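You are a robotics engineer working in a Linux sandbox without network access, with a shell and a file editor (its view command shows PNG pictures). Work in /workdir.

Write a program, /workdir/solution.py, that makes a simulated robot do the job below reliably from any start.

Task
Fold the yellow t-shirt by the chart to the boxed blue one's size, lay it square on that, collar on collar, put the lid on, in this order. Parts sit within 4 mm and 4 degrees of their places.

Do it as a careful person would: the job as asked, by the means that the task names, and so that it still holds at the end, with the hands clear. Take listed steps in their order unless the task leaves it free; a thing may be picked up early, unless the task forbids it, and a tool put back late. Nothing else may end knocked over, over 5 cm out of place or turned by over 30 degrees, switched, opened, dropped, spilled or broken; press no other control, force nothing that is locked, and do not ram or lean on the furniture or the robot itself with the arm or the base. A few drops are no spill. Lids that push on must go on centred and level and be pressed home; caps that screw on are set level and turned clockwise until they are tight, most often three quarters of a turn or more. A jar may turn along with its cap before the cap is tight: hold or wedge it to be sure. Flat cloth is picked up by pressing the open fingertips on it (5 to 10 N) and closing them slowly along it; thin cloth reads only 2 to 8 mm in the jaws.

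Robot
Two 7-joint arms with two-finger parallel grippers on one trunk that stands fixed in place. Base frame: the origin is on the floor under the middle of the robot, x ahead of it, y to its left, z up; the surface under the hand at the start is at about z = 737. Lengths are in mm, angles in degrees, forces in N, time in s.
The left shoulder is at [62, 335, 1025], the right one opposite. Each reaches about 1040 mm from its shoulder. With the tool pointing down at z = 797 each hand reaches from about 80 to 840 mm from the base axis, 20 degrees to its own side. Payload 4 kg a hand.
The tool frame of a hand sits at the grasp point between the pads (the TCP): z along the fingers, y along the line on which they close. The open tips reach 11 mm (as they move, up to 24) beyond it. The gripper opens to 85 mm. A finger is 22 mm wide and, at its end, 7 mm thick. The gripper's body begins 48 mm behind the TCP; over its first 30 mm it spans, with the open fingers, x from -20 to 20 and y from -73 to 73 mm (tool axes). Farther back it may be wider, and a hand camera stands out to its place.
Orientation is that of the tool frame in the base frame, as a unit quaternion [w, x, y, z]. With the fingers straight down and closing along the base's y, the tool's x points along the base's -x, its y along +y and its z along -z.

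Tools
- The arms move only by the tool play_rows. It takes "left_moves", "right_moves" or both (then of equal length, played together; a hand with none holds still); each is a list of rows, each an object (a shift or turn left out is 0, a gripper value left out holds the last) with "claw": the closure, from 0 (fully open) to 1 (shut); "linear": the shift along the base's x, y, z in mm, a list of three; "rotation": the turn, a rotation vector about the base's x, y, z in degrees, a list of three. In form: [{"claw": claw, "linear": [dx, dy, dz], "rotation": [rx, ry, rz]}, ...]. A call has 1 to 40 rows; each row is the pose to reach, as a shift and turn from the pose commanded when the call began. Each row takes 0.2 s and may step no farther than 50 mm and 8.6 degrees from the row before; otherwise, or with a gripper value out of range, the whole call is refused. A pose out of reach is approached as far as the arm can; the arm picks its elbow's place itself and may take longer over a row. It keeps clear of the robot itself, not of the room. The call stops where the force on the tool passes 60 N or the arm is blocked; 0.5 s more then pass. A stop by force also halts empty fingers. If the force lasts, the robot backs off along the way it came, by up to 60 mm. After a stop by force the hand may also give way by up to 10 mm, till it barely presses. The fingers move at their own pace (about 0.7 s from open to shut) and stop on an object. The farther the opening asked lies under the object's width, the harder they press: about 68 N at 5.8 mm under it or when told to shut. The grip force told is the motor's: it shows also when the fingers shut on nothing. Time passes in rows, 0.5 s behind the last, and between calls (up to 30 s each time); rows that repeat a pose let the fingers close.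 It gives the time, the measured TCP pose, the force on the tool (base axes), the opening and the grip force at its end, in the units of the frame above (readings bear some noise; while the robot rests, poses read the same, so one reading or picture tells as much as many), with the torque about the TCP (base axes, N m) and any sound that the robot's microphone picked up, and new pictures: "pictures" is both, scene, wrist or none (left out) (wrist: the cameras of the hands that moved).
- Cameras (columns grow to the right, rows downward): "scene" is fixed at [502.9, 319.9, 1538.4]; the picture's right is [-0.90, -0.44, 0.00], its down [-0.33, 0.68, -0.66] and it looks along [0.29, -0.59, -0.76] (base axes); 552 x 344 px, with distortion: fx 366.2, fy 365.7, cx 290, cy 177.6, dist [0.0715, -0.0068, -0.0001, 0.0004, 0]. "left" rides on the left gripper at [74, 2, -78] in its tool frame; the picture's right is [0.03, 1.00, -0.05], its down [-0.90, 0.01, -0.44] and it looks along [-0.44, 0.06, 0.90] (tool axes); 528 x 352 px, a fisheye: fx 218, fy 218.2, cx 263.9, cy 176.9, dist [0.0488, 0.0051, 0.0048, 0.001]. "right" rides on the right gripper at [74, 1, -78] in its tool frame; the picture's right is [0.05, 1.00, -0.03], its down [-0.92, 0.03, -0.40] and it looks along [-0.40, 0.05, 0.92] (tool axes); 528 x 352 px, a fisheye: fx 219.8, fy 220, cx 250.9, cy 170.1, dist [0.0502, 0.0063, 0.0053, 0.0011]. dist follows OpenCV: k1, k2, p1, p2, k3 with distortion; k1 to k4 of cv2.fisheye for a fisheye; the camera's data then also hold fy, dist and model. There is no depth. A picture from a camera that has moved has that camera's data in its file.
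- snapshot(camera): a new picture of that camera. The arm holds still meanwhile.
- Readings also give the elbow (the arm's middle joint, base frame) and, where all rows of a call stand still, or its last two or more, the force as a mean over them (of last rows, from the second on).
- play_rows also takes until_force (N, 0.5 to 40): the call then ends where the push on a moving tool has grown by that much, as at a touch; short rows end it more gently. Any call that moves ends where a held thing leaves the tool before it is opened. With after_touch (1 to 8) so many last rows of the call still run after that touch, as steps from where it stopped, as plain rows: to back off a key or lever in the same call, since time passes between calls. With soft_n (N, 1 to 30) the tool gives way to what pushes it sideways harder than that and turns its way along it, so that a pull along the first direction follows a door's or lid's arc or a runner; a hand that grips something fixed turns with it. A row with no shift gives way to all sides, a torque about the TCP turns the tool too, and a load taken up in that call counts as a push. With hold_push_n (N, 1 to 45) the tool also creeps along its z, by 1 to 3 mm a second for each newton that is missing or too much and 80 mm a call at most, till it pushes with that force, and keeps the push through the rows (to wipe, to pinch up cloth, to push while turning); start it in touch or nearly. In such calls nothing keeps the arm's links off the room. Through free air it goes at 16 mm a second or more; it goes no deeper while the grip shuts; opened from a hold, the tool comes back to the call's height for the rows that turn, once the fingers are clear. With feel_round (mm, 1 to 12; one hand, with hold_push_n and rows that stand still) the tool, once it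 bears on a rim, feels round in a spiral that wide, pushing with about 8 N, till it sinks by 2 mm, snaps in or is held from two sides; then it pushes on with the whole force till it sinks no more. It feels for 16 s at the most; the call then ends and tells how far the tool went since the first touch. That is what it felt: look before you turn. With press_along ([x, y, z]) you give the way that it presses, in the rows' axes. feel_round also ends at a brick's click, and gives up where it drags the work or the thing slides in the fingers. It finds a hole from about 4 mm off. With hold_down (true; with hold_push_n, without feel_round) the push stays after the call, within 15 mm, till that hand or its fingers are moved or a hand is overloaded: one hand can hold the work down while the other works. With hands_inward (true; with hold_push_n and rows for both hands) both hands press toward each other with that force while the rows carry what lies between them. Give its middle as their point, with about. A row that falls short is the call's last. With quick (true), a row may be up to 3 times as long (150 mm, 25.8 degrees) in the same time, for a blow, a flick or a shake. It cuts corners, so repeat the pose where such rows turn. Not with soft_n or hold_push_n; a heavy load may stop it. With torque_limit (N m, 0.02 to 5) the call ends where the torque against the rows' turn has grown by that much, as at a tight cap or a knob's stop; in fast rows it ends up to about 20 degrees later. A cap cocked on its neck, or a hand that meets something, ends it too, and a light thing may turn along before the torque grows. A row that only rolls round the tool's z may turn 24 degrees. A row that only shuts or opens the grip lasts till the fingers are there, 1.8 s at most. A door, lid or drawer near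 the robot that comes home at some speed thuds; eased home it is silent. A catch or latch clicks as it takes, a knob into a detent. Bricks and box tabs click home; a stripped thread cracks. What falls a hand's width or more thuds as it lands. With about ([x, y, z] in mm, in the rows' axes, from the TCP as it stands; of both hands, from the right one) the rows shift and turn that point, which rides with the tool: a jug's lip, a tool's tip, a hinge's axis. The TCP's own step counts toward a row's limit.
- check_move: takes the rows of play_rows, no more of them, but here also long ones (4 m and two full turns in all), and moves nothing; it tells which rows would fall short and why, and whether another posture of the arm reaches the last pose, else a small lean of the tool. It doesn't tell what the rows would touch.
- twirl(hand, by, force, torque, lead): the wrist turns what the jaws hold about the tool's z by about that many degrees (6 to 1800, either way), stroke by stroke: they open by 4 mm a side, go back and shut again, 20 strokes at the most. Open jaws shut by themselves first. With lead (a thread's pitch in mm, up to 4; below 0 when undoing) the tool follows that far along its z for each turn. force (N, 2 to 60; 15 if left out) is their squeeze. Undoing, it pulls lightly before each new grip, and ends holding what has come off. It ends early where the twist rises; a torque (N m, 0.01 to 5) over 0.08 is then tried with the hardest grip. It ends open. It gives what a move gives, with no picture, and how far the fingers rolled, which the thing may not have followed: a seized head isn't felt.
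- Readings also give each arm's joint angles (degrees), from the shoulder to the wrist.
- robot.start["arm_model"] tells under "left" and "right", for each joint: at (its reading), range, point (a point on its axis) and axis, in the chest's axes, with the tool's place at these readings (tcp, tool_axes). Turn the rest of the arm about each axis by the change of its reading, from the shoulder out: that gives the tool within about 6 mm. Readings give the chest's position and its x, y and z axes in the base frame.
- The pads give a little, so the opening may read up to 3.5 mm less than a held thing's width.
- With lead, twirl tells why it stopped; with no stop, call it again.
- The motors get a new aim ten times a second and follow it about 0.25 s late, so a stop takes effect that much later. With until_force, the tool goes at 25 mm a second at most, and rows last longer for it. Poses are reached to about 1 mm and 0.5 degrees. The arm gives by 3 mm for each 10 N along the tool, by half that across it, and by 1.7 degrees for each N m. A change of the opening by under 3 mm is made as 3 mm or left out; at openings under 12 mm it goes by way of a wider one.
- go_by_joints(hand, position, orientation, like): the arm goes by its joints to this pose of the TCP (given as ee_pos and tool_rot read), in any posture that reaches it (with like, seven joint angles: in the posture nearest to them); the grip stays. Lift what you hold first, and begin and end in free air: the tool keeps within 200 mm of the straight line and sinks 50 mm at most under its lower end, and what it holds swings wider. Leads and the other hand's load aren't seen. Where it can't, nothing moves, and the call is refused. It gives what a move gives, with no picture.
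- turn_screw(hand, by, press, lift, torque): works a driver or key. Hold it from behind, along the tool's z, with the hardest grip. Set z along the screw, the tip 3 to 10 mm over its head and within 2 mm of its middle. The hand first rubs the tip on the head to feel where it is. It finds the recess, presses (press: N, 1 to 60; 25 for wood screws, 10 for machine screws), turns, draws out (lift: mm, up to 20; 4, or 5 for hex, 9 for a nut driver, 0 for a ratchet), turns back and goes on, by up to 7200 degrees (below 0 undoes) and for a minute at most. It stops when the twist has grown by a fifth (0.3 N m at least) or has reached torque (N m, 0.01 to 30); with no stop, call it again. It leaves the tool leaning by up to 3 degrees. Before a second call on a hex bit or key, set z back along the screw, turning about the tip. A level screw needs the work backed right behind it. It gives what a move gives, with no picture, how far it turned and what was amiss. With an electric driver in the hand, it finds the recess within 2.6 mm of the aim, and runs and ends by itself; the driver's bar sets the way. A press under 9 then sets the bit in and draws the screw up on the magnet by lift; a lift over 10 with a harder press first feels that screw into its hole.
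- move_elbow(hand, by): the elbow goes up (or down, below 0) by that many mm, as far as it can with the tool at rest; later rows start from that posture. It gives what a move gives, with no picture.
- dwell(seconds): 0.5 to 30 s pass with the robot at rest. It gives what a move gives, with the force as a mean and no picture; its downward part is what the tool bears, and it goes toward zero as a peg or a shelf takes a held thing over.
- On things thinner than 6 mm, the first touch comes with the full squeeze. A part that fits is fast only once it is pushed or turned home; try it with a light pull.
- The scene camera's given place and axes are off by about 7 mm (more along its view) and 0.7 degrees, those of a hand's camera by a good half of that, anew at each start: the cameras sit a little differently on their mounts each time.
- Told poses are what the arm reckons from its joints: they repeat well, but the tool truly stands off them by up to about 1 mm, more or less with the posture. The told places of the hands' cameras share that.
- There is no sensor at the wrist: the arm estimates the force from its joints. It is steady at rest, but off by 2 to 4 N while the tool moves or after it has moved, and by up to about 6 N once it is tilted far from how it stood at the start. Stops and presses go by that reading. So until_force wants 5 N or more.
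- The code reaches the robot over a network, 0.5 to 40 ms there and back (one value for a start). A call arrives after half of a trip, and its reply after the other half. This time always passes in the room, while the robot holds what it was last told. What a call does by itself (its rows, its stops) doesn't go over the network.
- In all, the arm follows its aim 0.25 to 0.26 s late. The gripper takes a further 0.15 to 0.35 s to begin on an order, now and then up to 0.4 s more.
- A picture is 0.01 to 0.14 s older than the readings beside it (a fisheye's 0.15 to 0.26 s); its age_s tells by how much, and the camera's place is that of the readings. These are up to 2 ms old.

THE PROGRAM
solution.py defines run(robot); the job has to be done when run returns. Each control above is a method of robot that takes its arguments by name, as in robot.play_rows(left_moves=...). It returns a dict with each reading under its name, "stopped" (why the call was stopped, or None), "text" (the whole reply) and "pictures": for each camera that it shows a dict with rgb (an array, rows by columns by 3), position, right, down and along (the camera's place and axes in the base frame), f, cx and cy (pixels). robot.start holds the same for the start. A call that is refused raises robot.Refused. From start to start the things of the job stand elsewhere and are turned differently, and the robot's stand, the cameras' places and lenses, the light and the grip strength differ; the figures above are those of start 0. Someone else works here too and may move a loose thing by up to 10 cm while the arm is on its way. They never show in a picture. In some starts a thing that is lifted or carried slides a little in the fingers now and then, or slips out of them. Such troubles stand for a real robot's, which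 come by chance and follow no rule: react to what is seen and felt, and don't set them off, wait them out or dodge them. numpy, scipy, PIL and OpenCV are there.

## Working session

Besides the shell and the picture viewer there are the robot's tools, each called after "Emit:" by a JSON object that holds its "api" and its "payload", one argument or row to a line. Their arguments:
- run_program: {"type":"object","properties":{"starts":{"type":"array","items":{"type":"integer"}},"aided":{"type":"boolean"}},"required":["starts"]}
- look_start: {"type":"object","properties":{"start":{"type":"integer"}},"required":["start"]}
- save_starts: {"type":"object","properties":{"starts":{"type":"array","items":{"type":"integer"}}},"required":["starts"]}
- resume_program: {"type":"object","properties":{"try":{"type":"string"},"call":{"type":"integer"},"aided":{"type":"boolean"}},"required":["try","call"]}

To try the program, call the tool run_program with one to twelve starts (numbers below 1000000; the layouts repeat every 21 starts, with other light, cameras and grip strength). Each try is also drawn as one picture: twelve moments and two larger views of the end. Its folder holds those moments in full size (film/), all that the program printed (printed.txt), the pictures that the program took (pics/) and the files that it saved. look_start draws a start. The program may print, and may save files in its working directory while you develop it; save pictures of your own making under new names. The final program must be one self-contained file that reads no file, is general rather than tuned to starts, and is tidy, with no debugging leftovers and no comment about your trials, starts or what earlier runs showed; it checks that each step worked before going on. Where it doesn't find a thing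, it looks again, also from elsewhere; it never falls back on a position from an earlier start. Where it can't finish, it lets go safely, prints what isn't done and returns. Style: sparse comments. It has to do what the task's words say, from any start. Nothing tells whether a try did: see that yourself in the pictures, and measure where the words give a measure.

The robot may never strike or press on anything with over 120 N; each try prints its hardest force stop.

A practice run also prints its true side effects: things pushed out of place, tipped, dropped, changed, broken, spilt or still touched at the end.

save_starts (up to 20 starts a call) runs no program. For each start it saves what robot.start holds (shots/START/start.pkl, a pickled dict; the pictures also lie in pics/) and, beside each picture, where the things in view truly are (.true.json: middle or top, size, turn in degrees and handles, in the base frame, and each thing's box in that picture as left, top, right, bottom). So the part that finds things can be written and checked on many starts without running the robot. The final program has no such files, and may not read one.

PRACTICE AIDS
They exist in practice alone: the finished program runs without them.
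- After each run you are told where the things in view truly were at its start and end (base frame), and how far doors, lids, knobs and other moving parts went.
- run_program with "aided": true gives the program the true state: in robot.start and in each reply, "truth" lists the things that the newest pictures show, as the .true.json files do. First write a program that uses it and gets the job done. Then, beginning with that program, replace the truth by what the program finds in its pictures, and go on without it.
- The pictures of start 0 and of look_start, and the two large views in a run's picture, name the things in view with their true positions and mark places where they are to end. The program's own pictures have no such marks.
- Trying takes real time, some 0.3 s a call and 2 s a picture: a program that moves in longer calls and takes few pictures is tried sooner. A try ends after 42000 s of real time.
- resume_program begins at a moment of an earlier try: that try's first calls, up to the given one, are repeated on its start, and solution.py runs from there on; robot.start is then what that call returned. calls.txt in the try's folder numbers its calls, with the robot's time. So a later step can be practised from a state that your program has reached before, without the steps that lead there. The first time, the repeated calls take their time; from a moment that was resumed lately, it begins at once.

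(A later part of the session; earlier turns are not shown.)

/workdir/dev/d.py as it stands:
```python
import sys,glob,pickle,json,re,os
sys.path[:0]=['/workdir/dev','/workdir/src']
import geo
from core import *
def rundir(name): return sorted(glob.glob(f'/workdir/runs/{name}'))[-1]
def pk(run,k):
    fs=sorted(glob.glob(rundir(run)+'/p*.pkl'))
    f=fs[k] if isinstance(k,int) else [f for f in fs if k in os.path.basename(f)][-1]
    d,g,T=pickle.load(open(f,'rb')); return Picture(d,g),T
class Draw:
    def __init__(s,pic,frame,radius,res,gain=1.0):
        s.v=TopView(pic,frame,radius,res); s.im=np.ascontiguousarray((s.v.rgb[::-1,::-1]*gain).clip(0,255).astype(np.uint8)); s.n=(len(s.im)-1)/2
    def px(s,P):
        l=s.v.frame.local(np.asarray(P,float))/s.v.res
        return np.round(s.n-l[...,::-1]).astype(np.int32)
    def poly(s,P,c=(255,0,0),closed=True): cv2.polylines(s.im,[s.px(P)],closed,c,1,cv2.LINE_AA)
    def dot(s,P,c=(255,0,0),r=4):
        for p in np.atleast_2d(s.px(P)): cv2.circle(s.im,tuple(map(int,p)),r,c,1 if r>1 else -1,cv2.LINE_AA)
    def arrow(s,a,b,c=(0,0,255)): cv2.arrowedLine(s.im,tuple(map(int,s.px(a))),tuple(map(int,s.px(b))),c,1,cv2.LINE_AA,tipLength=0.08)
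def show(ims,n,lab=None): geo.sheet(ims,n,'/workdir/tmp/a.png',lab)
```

```bash
cd /workdir/src; head -c 29000 c_job.py
```

```text
# ---------------------------------------------------------------- the job

class Job:
    def __init__(self, robot):
        self.arms = arms = Arms(robot)
        self.first = {camera: arms.picture(camera, robot.start) for camera in robot.start["pictures"]}
        self.table, self.scale = ROUGH_TABLE_Z, 1.0
        self.shirt = self.packet = self.edge = self.box = self.lid = None
        self.pile_in_box = self.pile_size = self.lid_grip = self.ribbon = None
        picture, (p, R) = self.first["right"], arms.pose("right")
        eye, along = R.inv().apply([picture.position - p, picture.axes[2]])
        top = np.arctan2(along[0], along[2]) + 0.96 * picture.data["cy"] / picture.data["fy"]
        tips = np.arctan2(11 - eye[0], 11 - eye[2])
        self.window = eye, np.degrees(top + tips) / 2, (top - tips) / 2

    # ------------------------------------------------------------ getting about

    def rest(self, hand):
        return np.array([430, 370 * SIDE[hand], self.table + 260]), tool(0)

    def withdraw(self):
        paths = {}
        for hand, (p, _) in self.arms.aim.items():
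            if p[2] < self.table + 170:
                home = unit(at(SHOULDER[hand] - p, 0))
                paths[hand] = [(at(p + 15 * home, max(p[2], self.table + 110)), None),
                               (at(p + 50 * home + (0, 50 * SIDE[hand], 0), self.table + 190), None)]
        if paths:
            self.arms.move(paths)

    def travel(self, pose=None):
        """Take the empty right hand high over the table to that pose or to rest, and the left one to rest."""
        self.withdraw()
        paths = {"left": [(*self.rest("left"), 85)], "right": [(*(pose or self.rest("right")), 85)]}
        self.arms.move(paths)
        twisted = list(filter(self.arms.is_twisted, SIDE))
        for hand in twisted:
            self.arms.go_elbow_up(hand, *self.rest(hand))
        if twisted:
            self.arms.move(paths)

    def look(self, frame, radius):
        """A picture by the right hand that shows that far round the frame's origin, from as near above as it gets."""
        eye, middle, spread = self.window
        height = min(radius / np.tan(spread), self.table + 410 - frame.origin[2])
        for back in range(0, 500, 10):
            p = frame(height=height) + back * unit(at(SHOULDER["right"] - frame.origin, 0))
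            pitch, roll = -np.degrees(np.arctan(frame.local(p) / height))
            R = tool(frame.yaw, pitch - middle, roll)
            p = p - R.apply(eye)
            if np.linalg.norm(wrist_of(p, R) - SHOULDER["right"]) < WRIST_REACH - 10:
                break
        self.travel((p, R))
        return self.arms.pictures("right")[0]

    def choose(self, options):
        """hand -> poses for the easiest of the options, each hand -> Track, that both arms can follow."""
        plans = []
        for margin in (50, 70, 35):
            plans.append(sorted((plan_tracks(tracks, margin) for tracks in options), key=lambda plan: plan[0]))
            for cost, poses in plans[-1][:2]:
                whole = {hand: [(path[0][0] + offset, path[0][1]) for offset in way_in(hand)] + path
                         for hand, path in poses.items()}
                log("plan", margin, cost, {h: [tilt_of(path[i][1]) for i in (0, len(path) // 3, 2 * len(path) // 3, -1)] for h, path in poses.items()})
                if cost < plans[-1][0][0] + 10 and self.arms.can_follow(whole):
                    return poses
        return plans[0][0][1]

    def come_down(self, cloth, poses, opening):
        """Set the hands on the cloth, unless it no longer lies as it was seen."""
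        stopped = self.arms.move({hand: [(p + offset, R, opening) for offset in way_in(hand)]
                                  for hand, (p, R) in poses.items()})
        if stopped or any(cloth.has_moved(picture) for picture in self.arms.pictures(*poses)):
            return False
        self.arms.move({hand: [pose] for hand, pose in poses.items()}, until_force=25)
        return all(self.arms.pose(hand)[0][2] < p[2] + 12 for hand, (p, _) in poses.items())

    def level(self, frame, height):
        return Frame(at(frame.origin, self.table + height), frame.yaw)

    # ------------------------------------------------------------ finding things

    def spot_yellow(self, pictures):
        views = [TopView(picture, Frame([650, -100, self.table]), 750, 10.0) for picture in pictures]
        votes = ndimage.gaussian_filter(sum(view.yellow.astype(float) for view in views), 6)
        return [Frame(views[0].points.reshape(-1, 3)[votes.argmax()])] if votes.max() > 0.4 else []

    def see_cloth(self, guesses, height, radius):
        """The yellow cloth, seen whole and from above."""
        for guess in guesses + [Frame([650, y, 0]) for y in (0, -300, 300)]:
            frame = self.level(guess, height)
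            for tries in range(3):
                cloth = Cloth(self.look(frame, radius + 25 * tries), frame)
                if cloth.area < 10000:
                    break
                middle = Frame(cloth.points.mean(0), frame.yaw)
                if middle.near(frame, 90) and (cloth.whole or tries):
                    return cloth
                frame = middle
        raise Trouble("the yellow t-shirt is not in sight")

    def see_shirt(self):
        cloth = self.see_cloth([self.shirt.moved(SHIRT_MIDDLE + 8)], 3, 195)
        self.shirt, self.scale = cloth.fit_shirt(self.level(self.shirt, 3))
        return cloth

    def see_packet(self, height, radius):
        cloth = self.see_cloth([self.packet], height, radius)
        self.packet, size = cloth.fit_rectangle()
        return cloth, size

    def locate(self, name, finder, height, guess):
        """The frame of the box or the lid, measured from straight above it, and that picture."""
        places = [(guess, 135)] * bool(guess) + [(self.edge.moved(200, v), 200) for v in (-350, -580, -100, 150)]
        for place, radius in places:
            frame = self.level(place, height)
            for _ in range(4):
                picture = self.look(frame, radius)
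                found = finder(picture, Frame(frame.origin, self.edge.yaw))
                if not found:
                    break
                if radius == 135 and found.near(frame, 12, 4):
                    return found, picture
                frame, radius = found, 135
        raise Trouble(f"the {name} is not in sight")

    def see_box(self):
        self.box, picture = self.locate("box", find_box, RIM_HEIGHT, self.box)
        return picture

    def see_lid(self):
        self.lid, _ = self.locate("lid", find_lid, LID_HEIGHT, self.lid)

    @property
    def pile(self):
        return self.level(self.box.moved(*self.pile_in_box), PILE_HEIGHT)

    def touch_table(self, cloth):
        spots = [self.level(self.shirt, 0)(u, v) for v in (230, 290, -190) for u in (60, 130)]
        p = max(spots, key=lambda spot: min(cloth.gap(spot), cloth.room(spot) / 2, 60))
        R = tool(self.shirt.yaw, easy_pitch("left", [p], self.shirt.yaw)[0])
        tcp, _ = tips_on(p, R, 36)
        self.arms.go({"left": [(tcp + 150 * UP, R, 36), (tcp + 35 * UP, R)], "right": [self.rest("right")]})
        if not self.arms.move({"left": [(tcp - 40 * UP, R)]}, until_force=6):
            raise Trouble("the table was not felt")
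        self.table += self.arms.pose("left")[0][2] - tcp[2]

    def calibrate(self):
        """See the box with the hand turned three ways, to learn how the right camera really sits."""
        rows, places = [], []
        for turn in (-75, 0, 75):
            frame = Frame(self.box.origin, azimuth(self.box.origin - SHOULDER["right"]) + turn)
            box = find_box(self.look(frame, 140), self.box)
            if not box:
                return False
            rows += list(np.c_[self.arms.pose("right")[1].as_matrix()[:2, :2], np.eye(2)])
            places += list(box.origin[:2])
        x, misfit = np.linalg.lstsq(rows, places, rcond=None)[:2]
        log("calib", x, misfit)
        if misfit.sum() > 6 or np.hypot(*x[:2]) > 15:
            return False
        self.arms.camera_error["right"][:2] += x[:2]
        return True

    def survey(self):
        self.arms.go({hand: self.arms.swing(hand, self.rest(hand)[0], 0) for hand in SIDE})
        cloth = self.see_cloth(self.spot_yellow(self.first.values()), 3, 250)
        self.shirt, _ = cloth.fit_shirt()
        self.touch_table(cloth)
        for u in (100, 30, 160):
            hem = self.level(self.shirt, 0)
            self.edge = self.edge or find_edge(self.look(hem.moved(u), 190), hem)
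        if not self.edge:
            raise Trouble("the table's edge is not in sight")
        for _ in range(3):
            self.see_box()
            if self.calibrate():
                break
        found = find_pile(self.see_box(), self.box) or find_pile(self.look(self.box.moved(turn=40), 160), self.box)
        if not found:
            raise Trouble("the blue t-shirt is not in sight")
        pile, self.pile_size = found
        self.pile_in_box = *self.box.local(pile.origin), pile.yaw - self.box.yaw

    # ------------------------------------------------------------ laying the shirt flat

    def stroke(self, cloth, goal):
        """Pin the shirt with one hand and sweep the turned-over part out to goal with the other."""
        gap = cloth.gap(goal)
        crease = cloth.outline[np.linalg.norm(cloth.outline - goal, axis=1) < 1.2 * gap + 10]
        way = unit(goal - crease.mean(0))
        track = at(goal, self.table + 3.5) + np.outer(np.arange(-2 * gap - 15, 11), way)
        track = track[:max(np.cumprod(cloth.room(track) > 22).sum(), 2)]
        start, end = track[0], track[-1]
        places = cloth.view.points[cloth.view.depth(cloth.mask) > 35]
        apart = cKDTree(track).query(places)[0]
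        behind = (goal - places) @ way / np.linalg.norm(goal - places, axis=1)
        pin = at(places[np.argmax(behind + np.minimum(apart, 130) / 200 + apart / 3000)], self.table - 1)
        sweep, options = np.linspace(start, end, len(track) // 24 + 2), []
        for (hand, holder), turn, pin_turn in product(OTHER.items(), (90, -90), (0, 70)):
            outward = azimuth(start - SHOULDER[hand])
            yaw, pin_yaw = outward + wrap(azimuth(way) + turn - outward), self.shirt.yaw + pin_turn * SIDE[holder]
            if abs(yaw - outward) < 125:
                options.append({hand: Track(sweep, yaw, [(0, 0)] * 2, [(40, 30)] * 2),
                                holder: Track(np.tile(pin, (len(sweep), 1)), pin_yaw, [(0, 0)], [(40, 40)])})
        poses = self.choose(options)
        if self.come_down(cloth, {hand: path[0] for hand, path in poses.items()}, 0):
            self.arms.move({hand: path[1:] for hand, path in poses.items()})

    def spread(self, sides):
        """Smooth the shirt until the given sides lie flat. Returns the cloth as it then lies."""
        marks = np.vstack([SHIRT_MARKS * (1, side, 1) for side in sides])
        for strokes in range(8):
            cloth = self.see_shirt()
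            goals = self.shirt(*self.scale * marks.T[:2])
            excess = cloth.gap(goals) - marks[:, 2]
            log("gaps", cloth.gap(goals))
            if excess.max() < 2 * strokes:
                return cloth
            self.stroke(cloth, goals[np.argmax(cloth.gap(goals) * (excess > 0))])
        raise Trouble("the t-shirt would not lie flat")

    # ------------------------------------------------------------ folding

    def pinch(self, cloth, grips, outward, span):
        """Pinch up cloth at hand -> (point, rotation). The inner finger stays put, so the shirt is not dragged."""
        def pose(hand, opening):
            p, R = grips[hand]
            return tips_on(at(p + outward * opening / 2, self.table - 2.5), R, opening)

        if not self.come_down(cloth, {hand: pose(hand, span) for hand in grips}, span):
            return False
        openings = np.linspace(span, 0, 5)[1:]
        self.arms.move({hand: [(*pose(hand, o), o) for o in openings] + [(None, None)] for hand in grips})
        if all(map(self.arms.holds, grips)):
            return True
        self.release(outward)
        return False

    def release(self, way):
        """Open while sliding on, so that the trailing finger wipes the pinched edge flat."""
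        paths = {}
        for hand, (p, R) in self.arms.aim.items():
            p = at(p, max(p[2], tips_on(at(p, self.table + 6), R)[0][2]))
            steps = ((3, 1), (6, 2), (12, 3), (25, 4), (46, 9), (30, 50))
            paths[hand] = [(p + along * way + height * UP, R, 30) for along, height in steps]
        self.arms.move(paths)

    def turn_over(self, cloth, options, way, span):
        """Pinch an edge, carry it along a fold path and let it go; if a hand loses it, lay it back."""
        poses = self.choose(options)
        if not self.pinch(cloth, {hand: (tips_of(*path[0]), path[0][1]) for hand, path in poses.items()}, -way, span):
            return False
        arcs = {hand: path[PULL_STEPS:-1] for hand, path in poses.items()}
        stopped = self.arms.move({hand: path[1:-1] for hand, path in poses.items()}, step=48)
        if not stopped and all(map(self.arms.holds, SIDE)):
            self.release(way)
            return True
        reached = np.argmin(sum(np.linalg.norm([p - self.arms.pose(hand)[0] for p, _ in arc], axis=1)
                                for hand, arc in arcs.items()))
        self.arms.move({hand: arc[reached::-1] for hand, arc in arcs.items()})
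        self.release(-way)
        return False

    def fold_side(self, side, last):
        half = self.pile_size[1] / 2
        tilts, give = [(0, 0), (0, 0), (0, 16 * side), (0, 34 * side)], [(40, 0), (40, 15), (40, 30), (40, 30)]
        for tries in range(5):
            cloth = self.spread([side] if last else [side, -side])
            shirt, way = self.level(self.shirt, 0), -side * self.shirt.v
            tuck = cloth.gap(shirt(0, side * self.scale * HALF_SHIRT[0, 1]))
            sleeve, hem = self.scale * np.array([(266, 181), (max(36, 24 + tuck), 109)]) - (0, 2 * tries)
            # The first fold also draws the shirt away from the box, to make room for the second.
            room = cloth.room(shirt(sleeve[0], -side * sleeve[1]))
            pull = 0 if last or room > 80 else 92 - room
            far, near = (Track(fold_path(shirt(u, side * v), way, v - half - 3, pull, 5, 10 + u / 33), shirt.yaw, tilts, give)
                         for u, v in (sleeve, hem))
            if not self.turn_over(cloth, [{hand: far, other: near} for hand, other in OTHER.items()], way, 46):
                continue
            self.shirt = self.shirt.moved(v=side * pull)
            if last:
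                self.packet = self.shirt.moved(SHIRT_MIDDLE)
                reach = self.see_packet(7, 200)[1][1] / 2
            else:
                outline = self.see_shirt().outline
                reach = np.percentile(side * self.shirt.local(outline)[:, 1], 90)
            log("reach", reach, half)
            if abs(reach - half) < 18:
                return
        raise Trouble("a side would not fold in neatly")

    def fold_hem(self):
        for _ in range(6):
            cloth, (length, width) = self.see_packet(7, 200)
            hem, crease = self.level(self.packet.moved(-length / 2), 0), length / 2
            if self.edge.local(hem.origin)[0] < 0:
                missing = self.scale * HALF_SHIRT[-1, 0] + 25 - self.edge.local(hem(length))[0]
                self.slide(hem.moved(length - 50), hem.moved(length - 50 + missing))
                continue
            # Drawing the strip nearer first keeps its collar in reach.
            most = max(self.edge.local(hem(crease))[0] - 15, 95)
            options = [{hand: Track(fold_path(hem(28, side * (width / 2 - 26)), hem.u, crease - 28, most - less, 18, 20),
                                    hem.yaw + 90 * side, [(-12, 0), (-16, 0), (-16, 0), (-16, 34 * side)],
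                                    [(40, 0), (40, 40), (40, 40), (40, 30)]) for hand, side in SIDE.items()}
                       for less in (75, 40, 0)]
            if self.turn_over(cloth, options, hem.u, 40):
                hands = np.mean([tips_of(*pose) for pose in self.arms.aim.values()], 0)
                self.packet = Frame(hands, hem.yaw).moved(-crease / 2)
                return
        raise Trouble("the hem would not fold up")

    def fold(self):
        self.fold_side(1, last=False)
        self.fold_side(-1, last=True)
        self.fold_hem()

    # ------------------------------------------------------------ into the box

    def slide(self, start, goal):
        """Press the open fingertips on the folded shirt and slide it from one frame to another."""
        yaw = self.edge.yaw
        pitches = {hand: easy_pitch(hand, [start.origin, goal.origin], yaw) for hand in SIDE}
        hand = min(SIDE, key=lambda hand: pitches[hand][1])
        (p, R), end = (tips_on(f(height=2), tool(yaw + f.yaw - start.yaw, pitches[hand][0]), 70) for f in (start, goal))
        self.arms.go({hand: [(p + 120 * UP, R, 70), (p + 33 * UP, R)], OTHER[hand]: [self.rest(OTHER[hand])]})
        self.arms.move({hand: [(p, R)]}, until_force=6)
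        self.arms.move({hand: [(at(end[0], self.arms.aim[hand][0][2]), end[1])]}, step=18)
        self.packet = goal.moved(*start.local(self.packet.origin), self.packet.yaw - start.yaw)

    def clamp(self, grip):
        """Take the overhanging fold by its faces and lift it till the packet hangs."""
        def pose(u, v, height, roll):
            return tips_at(grip(u, v, height), tool(grip.yaw + 90, 0, -roll))

        approach = [pose(-52, -60, 130, 30), pose(-57, 0, 70, 55), pose(-52, 0, 4, 76), pose(0, 0, 0, 76)]
        self.arms.move({"right": [pose(0, -60, 200, 0)]})
        self.arms.go_elbow_up("right", *approach[0])
        if not self.arms.move({"right": approach[1:]}):
            self.arms.move({"right": [(*pose(0, 0, 3 * k, 76), 85 - 85 * k / 4) for k in (1, 2, 3, 4, 4)]})
        if not self.arms.holds("right"):
            self.arms.move({"right": [(*step, 85) for step in approach[-2::-1]]})
            return False
        # Fingers that stay flatter than the packet keep its sides from curling under.
        self.arms.move({"right": [pose(5, 0, 60, 76), pose(25, 0, 125, 65), pose(48, -30, 175, 40), pose(48, -60, 205, 0)]},
                       step=24)
        return self.arms.holds("right")

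    def pick_up(self):
        """Slide the packet's fold out over the table's edge and take it. Returns its hanging and its whole length."""
        length = 0
        for _ in range(8):
            cloth, size = self.see_packet(14, 140)
            # What overhangs droops and looks short, so the fold is reckoned from the far end.
            length = max(length, size[0])
            if np.abs((length, size[1]) - self.pile_size).max() > 35:
                raise Trouble("the folded t-shirt is not the blue one's size")
            fold = self.level(self.packet.moved(size[0] / 2 - length), 0)
            self.edge = find_edge(cloth.picture, self.edge.moved(80, self.edge.local(fold.origin)[1])) or self.edge
            overhang = -self.edge.local(fold.origin)[0]
            log("overhang", overhang, length - size[0])
            if not OVERHANG - 7 < overhang < OVERHANG + 10:
                aside = np.clip(min(fold.origin[1], cloth.room(cloth.outline).min() - 70), 0, 120)
                shift = (overhang - OVERHANG) * self.edge.u - aside * self.edge.v
                self.slide(fold.moved(115), Frame(fold(115) + shift, fold.yaw))
            elif self.clamp(fold.moved(overhang - 5)):
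                return length - overhang + 5, length
        raise Trouble("the folded t-shirt could not be taken up")

    def lay_in(self):
        """Draw the hanging packet in over the box's rim at the collar end and lay it back, so that it ends face up."""
        def pose(u, height, roll):
            return leaning("right", self.pile(u, 0, height), self.pile.yaw - 90, roll)

        self.see_box()
        free, length = self.pick_up()
        halfway = (self.arms.aim["right"][0] + pose(150, free + 62, 0)[0]) / 2
        path = [(halfway, tool((self.packet.yaw + self.pile.yaw) / 2))]
        for _ in range(3):
            self.arms.go({"right": path + [pose(150, free + 62, 0)]}, step=20)
            box = find_box(self.arms.pictures("right")[0], self.box)
            if not box or not box.near(self.box, 130, 45) or box.near(self.box, 15, 4):
                break
            self.box, path = box, []
        if not self.arms.holds("right"):
            raise Trouble("the folded t-shirt slipped out of the hand")
        end = length / 2 + LAY_SHIFT - free
        self.arms.move({"right": [pose(150, free + 22, 0), pose(90, free + 10, 10), pose(end + 68, 0.85 * free, 20),
                                  pose(end + 45, 0.65 * free, 30), pose(end + 18, 45, 40), pose(end, 26, 40)]}, step=20)
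        p, R = self.arms.aim["right"]
        self.arms.move({"right": [(p - R.apply([0, 0, back]), R, 34) for back in (0, 0, 30, 80)]}, step=15)
        self.square_up()

    def square_up(self):
        """Nudge the packet until it lies square on the blue shirt."""
        for nudges in range(3):
            cloth = Cloth(self.see_box(), self.level(self.pile, PILE_HEIGHT + 20), 250)
            if cloth.area < 10000:
                raise Trouble("the yellow t-shirt is not in the box")
            packet, size = cloth.fit_rectangle()
            log("RESULT", self.pile.local(packet.origin), packet.yaw - self.pile.yaw, size, self.pile_size)
            if packet.near(self.pile, 3, 2) or not packet.near(self.pile, 70) or nudges == 2:
                break
            self.slide(self.level(packet, PILE_HEIGHT), self.pile)
        if (np.abs(self.pile.local(packet.origin)) + np.abs(size - self.pile_size) / 2).max() > 25:
            raise Trouble("the yellow t-shirt does not lie square on the blue one")

    # ------------------------------------------------------------ the lid

    def grip_lid(self):
        """Take the lid by its bow, noting how the camera then sees the ribbon. Tells whether it is held."""
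        arms, lid = self.arms, self.lid
        R = tool(lid.yaw, easy_pitch("right", [at(f.origin, self.table + 130) for f in (lid, self.box)], lid.yaw, 8)[0])
        tcp, _ = tips_on(lid.origin, R, 45)
        arms.go({"right": [(tcp + 100 * UP, R, 70)]})
        if not arms.move({"right": [(tcp - 12 * UP, R)]}, until_force=5):
            return False
        touch = at(tcp, arms.pose("right")[0][2])
        arms.go({"right": [(touch + 8 * UP, R)]})
        self.lid = lid.moved(height=touch[2] - tips_on(lid.origin, R, 70)[0][2])
        self.lid_grip = self.lid, *arms.aim["right"]
        self.ribbon = cross, _ = fit_ribbon(arms.pictures("right")[0], self.lid)
        if not cross or not cross.near(lid, 10, 5):
            return False
        arms.move({"right": [(None, None, 0)]})
        return arms.opening("right") > 20

    def move_lid(self, places, **options):
        """Move the held lid through (frame, height over the table). Tells whether it is still held."""
        lid, p, R = self.lid_grip
        path = [(self.level(frame, LID_HEIGHT + height)(*lid.local(p), p[2] - lid.origin[2]),
                 Rot.from_euler("z", frame.yaw - lid.yaw, degrees=True) * R) for frame, height in places]
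        bow = self.arms.opening("right")
        self.arms.move({"right": path}, step=30, **options)
        self.arms.call("dwell", seconds=0.5)
        return self.arms.opening("right") > max(bow / 2, 5)

    def seat_lid(self):
        """Lower the held lid over the box, allowing for how it has slid in the fingers. Tells whether it went home."""
        if not self.move_lid([(self.lid, LID_LIFT), (self.box, LID_LIFT)]):
            return False
        (cross, width), picture = self.ribbon, self.arms.pictures("right")[0]
        over = self.level(self.box, LID_HEIGHT + LID_LIFT)
        expected = over.moved(*self.lid.local(cross.origin), cross.yaw - self.lid.yaw)
        seen, seen_width = fit_ribbon(picture, expected)
        if not seen:
            return False
        # A lid that has sunk in the fingers shows a narrower ribbon.
        held = Frame(picture.position + (seen.origin - picture.position) * width / seen_width, seen.yaw)
        goal = self.box.moved(*held.local(expected.origin), expected.yaw - held.yaw)
        log("inhand", held.local(expected.origin), expected.yaw - held.yaw, held.origin[2] - expected.origin[2])
        below = self.arms.pose("right")[0][2] - held.origin[2]
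        kept = self.move_lid([(goal, LID_LIFT - 15), (goal, -10)], until_force=10)
        log("SEAT", self.arms.pose("right")[0][2] - below - self.lid.origin[2], self.lid.origin[2] - self.table)
        return kept and self.arms.pose("right")[0][2] - below < self.lid.origin[2] + 18

    def put_lid_on(self):
        self.lid = find_lid(self.see_box(), self.level(self.box, LID_HEIGHT))
        parking, home = None, False
        for _ in range(8):
            self.see_lid()
            log("LID", self.box.local(self.lid.origin), self.lid.yaw - self.box.yaw)
            if home and self.lid.near(self.box, 8, 4):
                return
            beside = not self.lid.near(self.box, 190)
            if beside and parking:
                self.see_box()
            held = self.grip_lid()
            # A lid that has fallen onto something is first stood level on the table again.
            level = beside and self.lid.origin[2] < self.table + LID_HEIGHT + 15
            parking = self.lid if level or not parking else parking
            home = held and level and self.seat_lid()
            if not home and self.arms.holds("right"):
                if self.move_lid([(self.box if level else self.lid, LID_LIFT + 15), (parking, LID_LIFT + 15)]):
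                    self.move_lid([(parking, -10)], until_force=6)
            self.arms.move({"right": [(None, None, 70)]})
            self.lid = Frame(self.arms.aim["right"][0], self.box.yaw if home else self.lid.yaw)
            self.arms.move({"right": [(self.lid(height=60), None)]})
        raise Trouble("the lid would not go on")

    def let_go(self):
        """Set down whatever is still held and take the hands away."""
        for hand in filter(self.arms.holds, SIDE):
            p = self.arms.aim[hand][0]
            self.arms.move({hand: [(at(p, min(p[2], self.table + 60)), None)]}, until_force=6)
            self.arms.move({hand: [(None, None, 70)]})
        self.travel()


def run(robot):
    job = Job(robot)
    steps = {"find the things": job.survey, "fold the yellow t-shirt": job.fold,
             "lay it on the blue one": job.lay_in, "put the lid on": job.put_lid_on}
    try:
        for name in list(steps):
            steps[name]()
            del steps[name]
    except Exception as trouble:
        print(f"Stopped: {trouble}. Not done: {', '.join(steps)}.")
    job.let_go()
```

```bash
cd /workdir/src; tail -c +29001 c_job.py; cat dbg.py ed.py res.py
```

```text
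# ---- development only
import time as _time, pickle as _pickle, json as _json
_T0 = _time.time(); _LOG = open("log.txt", "w"); TRUTH = {}; _N = [0]
def log(*a):
    import re
    print(re.sub(r"(\.\d\d)\d+", r"\1", " ".join(map(str, a))).replace("array", ""), file=_LOG, flush=True)
_call, _move, _picture = Arms.call, Arms.move, Arms.picture
def _c(self, name, **k):
    r = _call(self, name, **k); _N[0] += 1
    for t in r.get("truth", []) or []: TRUTH[t["name"].split()[0]] = t
    if name == "go_by_joints": log(f"#{_N[0]} JUMP", k["hand"], np.round(k["like"]), r[k["hand"] + "_joint angles"])
    if name == "snapshot" and r.get("truth"): log(f"#{_N[0]} snap {k}", [list(t.values())[1:] for t in r["truth"] if t["name"].startswith("yellow")], [(t["centre"], t["yaw"], t["tilt"]) for t in r["truth"] if "tilt" in t])
    return r
def _m(self, paths, step=45.0, **k):
    import sys
    s = _move(self, paths, step, **k); f = sys._getframe(1)
    if f.f_code.co_name == "go": f = f.f_back
    log(f"#{_N[0]} [{_time.time()-_T0:.0f}s t={self.now['t']:.1f}] {f.f_code.co_name}:{f.f_lineno} stop={s}")
    if s and "force on the tool changed" not in s: log("   TEXT", [l for l in self.now["text"].splitlines() if "row" in l or "reach" in l or "left the" in l])
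    for h in paths: log("      ", h, self.pose(h)[0], "F", self.now[h + "_ft_force"], "o", self.opening(h), self.now[h + "_gripper_force"], "q", np.round(self.now[h + "_joint angles"]).astype(int))
    return s
def _p(self, camera, reply):
    gripper = (*self.pose(camera), self.opening(camera)) if camera in SIDE else None
    r = _picture(self, camera, reply)
    _pickle.dump((r.data, gripper, dict(TRUTH)), open(f"p{_N[0]:03d}_{camera}.pkl", "wb"))
    return r
Arms.call, Arms.move, Arms.picture = _c, _m, _p

def tilt_of(R):
    y, r, p = (R * Rot.from_euler("x", 180, degrees=True)).as_euler("ZXY", degrees=True); return round(-p), round(r)
_can = Arms.can_follow
def _cf(self, paths):
    ok = _can(self, paths); _N[0] += 1; log(f"#{_N[0]} can", ok); return ok
Arms.can_follow = _cf
np.set_printoptions(precision=1, suppress=True, linewidth=200, legacy="1.25")
Frame.__repr__ = lambda f: f"F({f.origin}, {f.yaw:.1f})"
def _trace(owner, name):
    get, put = (owner.__getitem__, owner.__setitem__) if isinstance(owner, dict) else (lambda n: getattr(owner, n), lambda n, v: setattr(owner, n, v))
    fn = get(name)
    def w(*a, **k):
        if owner is Job:
            log(f"#{_N[0]} >>> {name}")
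            plain = lambda v: ("F", v.origin, v.yaw) if isinstance(v, Frame) else v
            _pickle.dump(({n: plain(v) for n, v in vars(a[0]).items() if n not in ("arms", "first", "lid_grip", "ribbon")}, a[0].arms.camera_error), open(f"state{_N[0]:03d}.pk", "wb"))
        try: r = fn(*a, **k)
        except Exception:
            import traceback; log("EXC", traceback.format_exc()); raise
        log(f"#{_N[0]} === {name} ->", r); return r
    put(name, w)
for _n in "find_box find_lid find_pile find_edge fit_ribbon".split(): _trace(globals(), _n)
for _n in "fit_shirt fit_rectangle has_moved".split(): _trace(Cloth, _n)
for _n in "survey calibrate spread stroke fold_side fold_hem slide pick_up clamp lay_in square_up grip_lid carry_lid put_lid_on".split():
    if hasattr(Job, _n): _trace(Job, _n)
def edit(path, *pairs):
    s = open('/workdir/src/' + path).read()
    for a, b in zip(pairs[::2], pairs[1::2]):
        if isinstance(a, tuple):
            i = s.index(a[0]); j = s.index(a[1], i) if a[1] else len(s); s = s[:i] + b + s[j:]
        else:
            assert s.count(a) == 1, (s.count(a), a); s = s.replace(a, b)
    open('/workdir/src/' + path, 'w').write(s)

def restore(robot, name):
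    """Job with the state of the run whose calls match this moment."""
    import glob
    for run in sorted(glob.glob(f"/workdir/runs/{name}")):
        for line in open(run + "/calls.txt"):
            n, t = line.split()[:2]
            f = f"{run}/state{int(n):03d}.pk"
            if abs(float(t) - robot.start["t"]) < 0.11 and glob.glob(f):
                g = glob.glob(f"{run}/p{int(n):03d}_right.pkl")
                if g and np.linalg.norm(_pickle.load(open(g[0], "rb"))[1][0] - robot.start["right_ee_pos"]) > 3: continue
                job = Job.__new__(Job); job.arms = Arms(robot)
                state, job.arms.camera_error = _pickle.load(open(f, "rb"))
                for k, v in state.items():
                    setattr(job, k, Frame(*v[1:]) if isinstance(v, tuple) and isinstance(v[0], str) else v)
                log("restored", f); job.source = run
                return job
    raise SystemExit("no state")

def watch(job, label):
    job.arms.picture("left", job.arms.call("snapshot", camera="left")); Y = TRUTH["yellow"]; F = job.pile
    P = np.array([tips_of(*job.arms.pose("right")), Y["centre"], Y["neck"]] + Y["own_corners"][:2])
    log("WATCH", _N[0], label, np.c_[F.local(P), P[:, 2] - F.origin[2]].round().tolist())
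```

```bash
cd /workdir; cat dev/t_moved.py; cat dev/rep.py; cat dev/nud.py; cat dev/strip.py; cat dev/pics.py; ls runs | tail -30
```

```text
from d import *
nums=lambda l:[float(x) for x in re.findall(r'-?\d+\.\d*',l)]
ims=[];lab=[]
for g in sys.argv[1:]:
  for run in sorted(glob.glob(f'/workdir/runs/{g}'),key=lambda r:int(r.split('start')[-1])):
    name=os.path.basename(run); L=open(run+'/log.txt').read().splitlines(); out=[]; seen=set()
    for l in L:
        m=re.match(r'#(\d+) === fit_(rectangle|shirt)',l)
        if m: last=(int(m.group(1)),nums(l),m.group(2))
        m=re.match(r'#(\d+) === has_moved',l)
        if m and m.group(1) not in seen:
            seen.add(m.group(1)); n=int(m.group(1)); pic,_=pk(name,f'p{last[0]:03d}_'); v=last[1]
            c=Cloth(pic,Frame(v[:3],v[3]).moved(180*(last[2]=='shirt'))); o=[]
            for k in (n-1,n):
                p,_=pk(name,f'p{k:03d}_'); P=Cloth(p,c.view.frame).points; rays=p.position-P
                gaps=c.gap(np.array([P+h*rays/rays[:,2:] for h in (-10,0,10,20,30)])).min(0); bad=gaps>12
                o.append((int(bad.sum()),bool(c.has_moved(p))))
                if bad.sum()>60 and len(ims)<12:
                    D=Draw(p,c.view.frame,380,2.4); D.dot(c.outline[::3],(0,0,255),1); D.dot(P[bad][::5],(255,0,0),1); ims+= [D.im,cv2.resize(np.asarray(p.data['rgb']),D.im.shape[:2])]; lab+=[name,str(k)]
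            out.append('/'.join(str(a)+'!'*b for a,b in o))
    print(name,*out)
if ims: show(ims,4,lab)
from d import *
# rep.py RUNGLOB : summary per run and a sheet (strip, packet, result in the box)
np.set_printoptions(precision=0,suppress=True,linewidth=200)
ims=[];lab=[]
nums=lambda l:[float(x) for x in re.findall(r'-?\d+\.\d*',l)]
for run in sorted(glob.glob(f'/workdir/runs/{sys.argv[1]}'),key=lambda r:int(r.split('start')[-1])):
    L=open(run+'/log.txt').read().splitlines(); s=run.split('start')[-1]; name=os.path.basename(run)
    cnt=lambda k:sum(k in l for l in L)
    print('==',s,'strokes',cnt('>>> stroke'),'pinch',cnt('] pinch:'),'turn',cnt('] turn_over'),'slides',cnt('>>> slide'),'clamps',cnt('>>> clamp'),'lidgrips',cnt('>>> grip_lid'),'moved',cnt('has_moved -> True'),'|',' | '.join(l[:70] for l in L if re.match('reach|inhand|SEAT|EXC|hang',l)), [l for l in L if l.startswith('LID')][-1:])
    for l in L:
        if 'stop=' in l and 'stop=None' not in l and 'changed by as much' not in l: print('     ',l[:170])
    last=None; got={}
    for l in L:
        m=re.match(r'#(\d+) === fit_rectangle',l)
        if m: last=(int(m.group(1)),nums(l))
        if l.startswith('reach'): got['strip']=last
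        if l.startswith('overhang') and 'packet' not in got: got['packet']=last
        if l.startswith('RESULT'): got['box']=last
    print('      ',{k:v[1][4:6] for k,v in got.items()})
    for k,r in (('strip',195),('packet',125),('box',125)):
        if k in got:
            pic,T=pk(name,f'p{got[k][0]:03d}_'); v=got[k][1]
            im=Draw(pic,Frame(v[:3],v[3]),r,r/130,1.1).im
            if k=='box' and 'baby' in T and 'folded' in T:
                F=Frame(T['baby']['centre'],v[3]+wrap(T['baby']['yaw']-v[3],90)); Y=T['yellow']
                print('       truth in box: mid',F.local(np.array(Y['centre'])),'corners',F.local(np.array(Y['corners'])).ravel(),'neck',F.local(np.array(Y['neck'])),'hem',F.local(np.array(Y['own_corners'][:2])).ravel(),'top',Y['top_z']-T['baby']['foot_top_z'][0],'blue',F.local(np.array(T['folded']['centre'])))
        else: im=np.zeros((261,261,3),np.uint8)
        ims.append(cv2.resize(im,(261,261))); lab.append(s)
show(ims,6,lab)
from d import *
np.set_printoptions(precision=1,suppress=True,linewidth=200)
for run in sorted(glob.glob(f'/workdir/runs/{sys.argv[1]}'),key=lambda r:int(r.split('start')[-1])):
    n=None; print('==',run.split('start')[-1])
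    for l in open(run+'/log.txt'):
        m=re.match(r'#(\d+) === fit_rectangle',l)
        if m: n=int(m.group(1))
        if l.startswith('RESULT'):
            _,T=pk(os.path.basename(run),f'p{n:03d}_')
            print('  ',l.strip()[:48].ljust(48),{k:(T[k]['centre'][:2],T[k].get('yaw')) for k in ('baby','folded','yellow')})
        if l.startswith('NUDGE'): print('  ',l.strip())
from d import *
np.set_printoptions(precision=0,suppress=True,linewidth=200,formatter={'float':lambda x:'%4.0f'%x})
nums=lambda l:[float(x) for x in re.findall(r'-?\d+\.\d*',l)]
A=[]
for g in sys.argv[1:]:
  for run in sorted(glob.glob(f'/workdir/runs/{g}'),key=lambda r:int(r.split('start')[-1])):
    name=os.path.basename(run); last=None; got=None; plans=[]; first=None
    for l in open(run+'/log.txt'):
        m=re.match(r'#(\d+) === fit_(rectangle|shirt)',l)
        if m: last=(int(m.group(1)),nums(l))
        if l.startswith('reach'): first=first or last; got=last; half=nums(l)[1]; plans.append(plan)
        if l.startswith('plan'): plan=[v[-1][1] for v in eval(l[l.index('{'):]).values()]
    if not got: continue
    pic,T=pk(name,f'p{first[0]:03d}_'); v=first[1]; F=Frame(v[:3],v[3]); o=F.local(Cloth(pic,F.moved(180,height=4)).outline)
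    f=np.array([o[abs(o[:,0]-u)<15,1].max()+1 for u in (30,170,280)])-half
    pic,T=pk(name,f'p{got[0]:03d}_'); v=got[1]; F=Frame(v[:3],v[3]); c=Cloth(pic,F); H=F.moved(-v[4]/2); o=H.local(c.outline)
    e=np.array([[o[abs(o[:,0]-u)<15,1].max(),o[abs(o[:,0]-u)<15,1].min()] for u in (30,170,280)])
    Y=T['yellow']; w=e[:,0]-e[:,1]-2*half
    A.append(np.r_[f,w,e.mean(1)-H.local(np.array(Y['neck']))[1]])
    print(name.ljust(12),'first',f,'width',w,'mid-neck',A[-1][6:],'hem corners',H.local(np.array(Y['own_corners'][:2]))[:,1],plans)
print(np.mean(A,0),np.std(A,0))
import sys,glob
sys.path.insert(0,'/workdir/dev')
from geo import *
run=sorted(glob.glob(f'/workdir/runs/{sys.argv[1]}*'))[-1]
fs=sorted(glob.glob(run+'/pics/*.png'))
if len(sys.argv)>2: 
    import re
    fs=[f for f in fs if re.search(sys.argv[2],os.path.basename(f))]
sheet([np.array(Image.open(f).convert('RGB')) for f in fs],3,'/workdir/tmp/a.png',[os.path.basename(f) for f in fs])
024_start17
024_start18
024_start2
024_start20
024_start4
024_start8
025_start0
025_start1
025_start10
025_start12
025_start13
025_start15
025_start17
025_start18
025_start2
025_start20
025_start4
025_start8
026_start11
026_start14
026_start16
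026_start19
026_start23
026_start25
026_start3
026_start4
026_start5
026_start6
026_start7
026_start9
```

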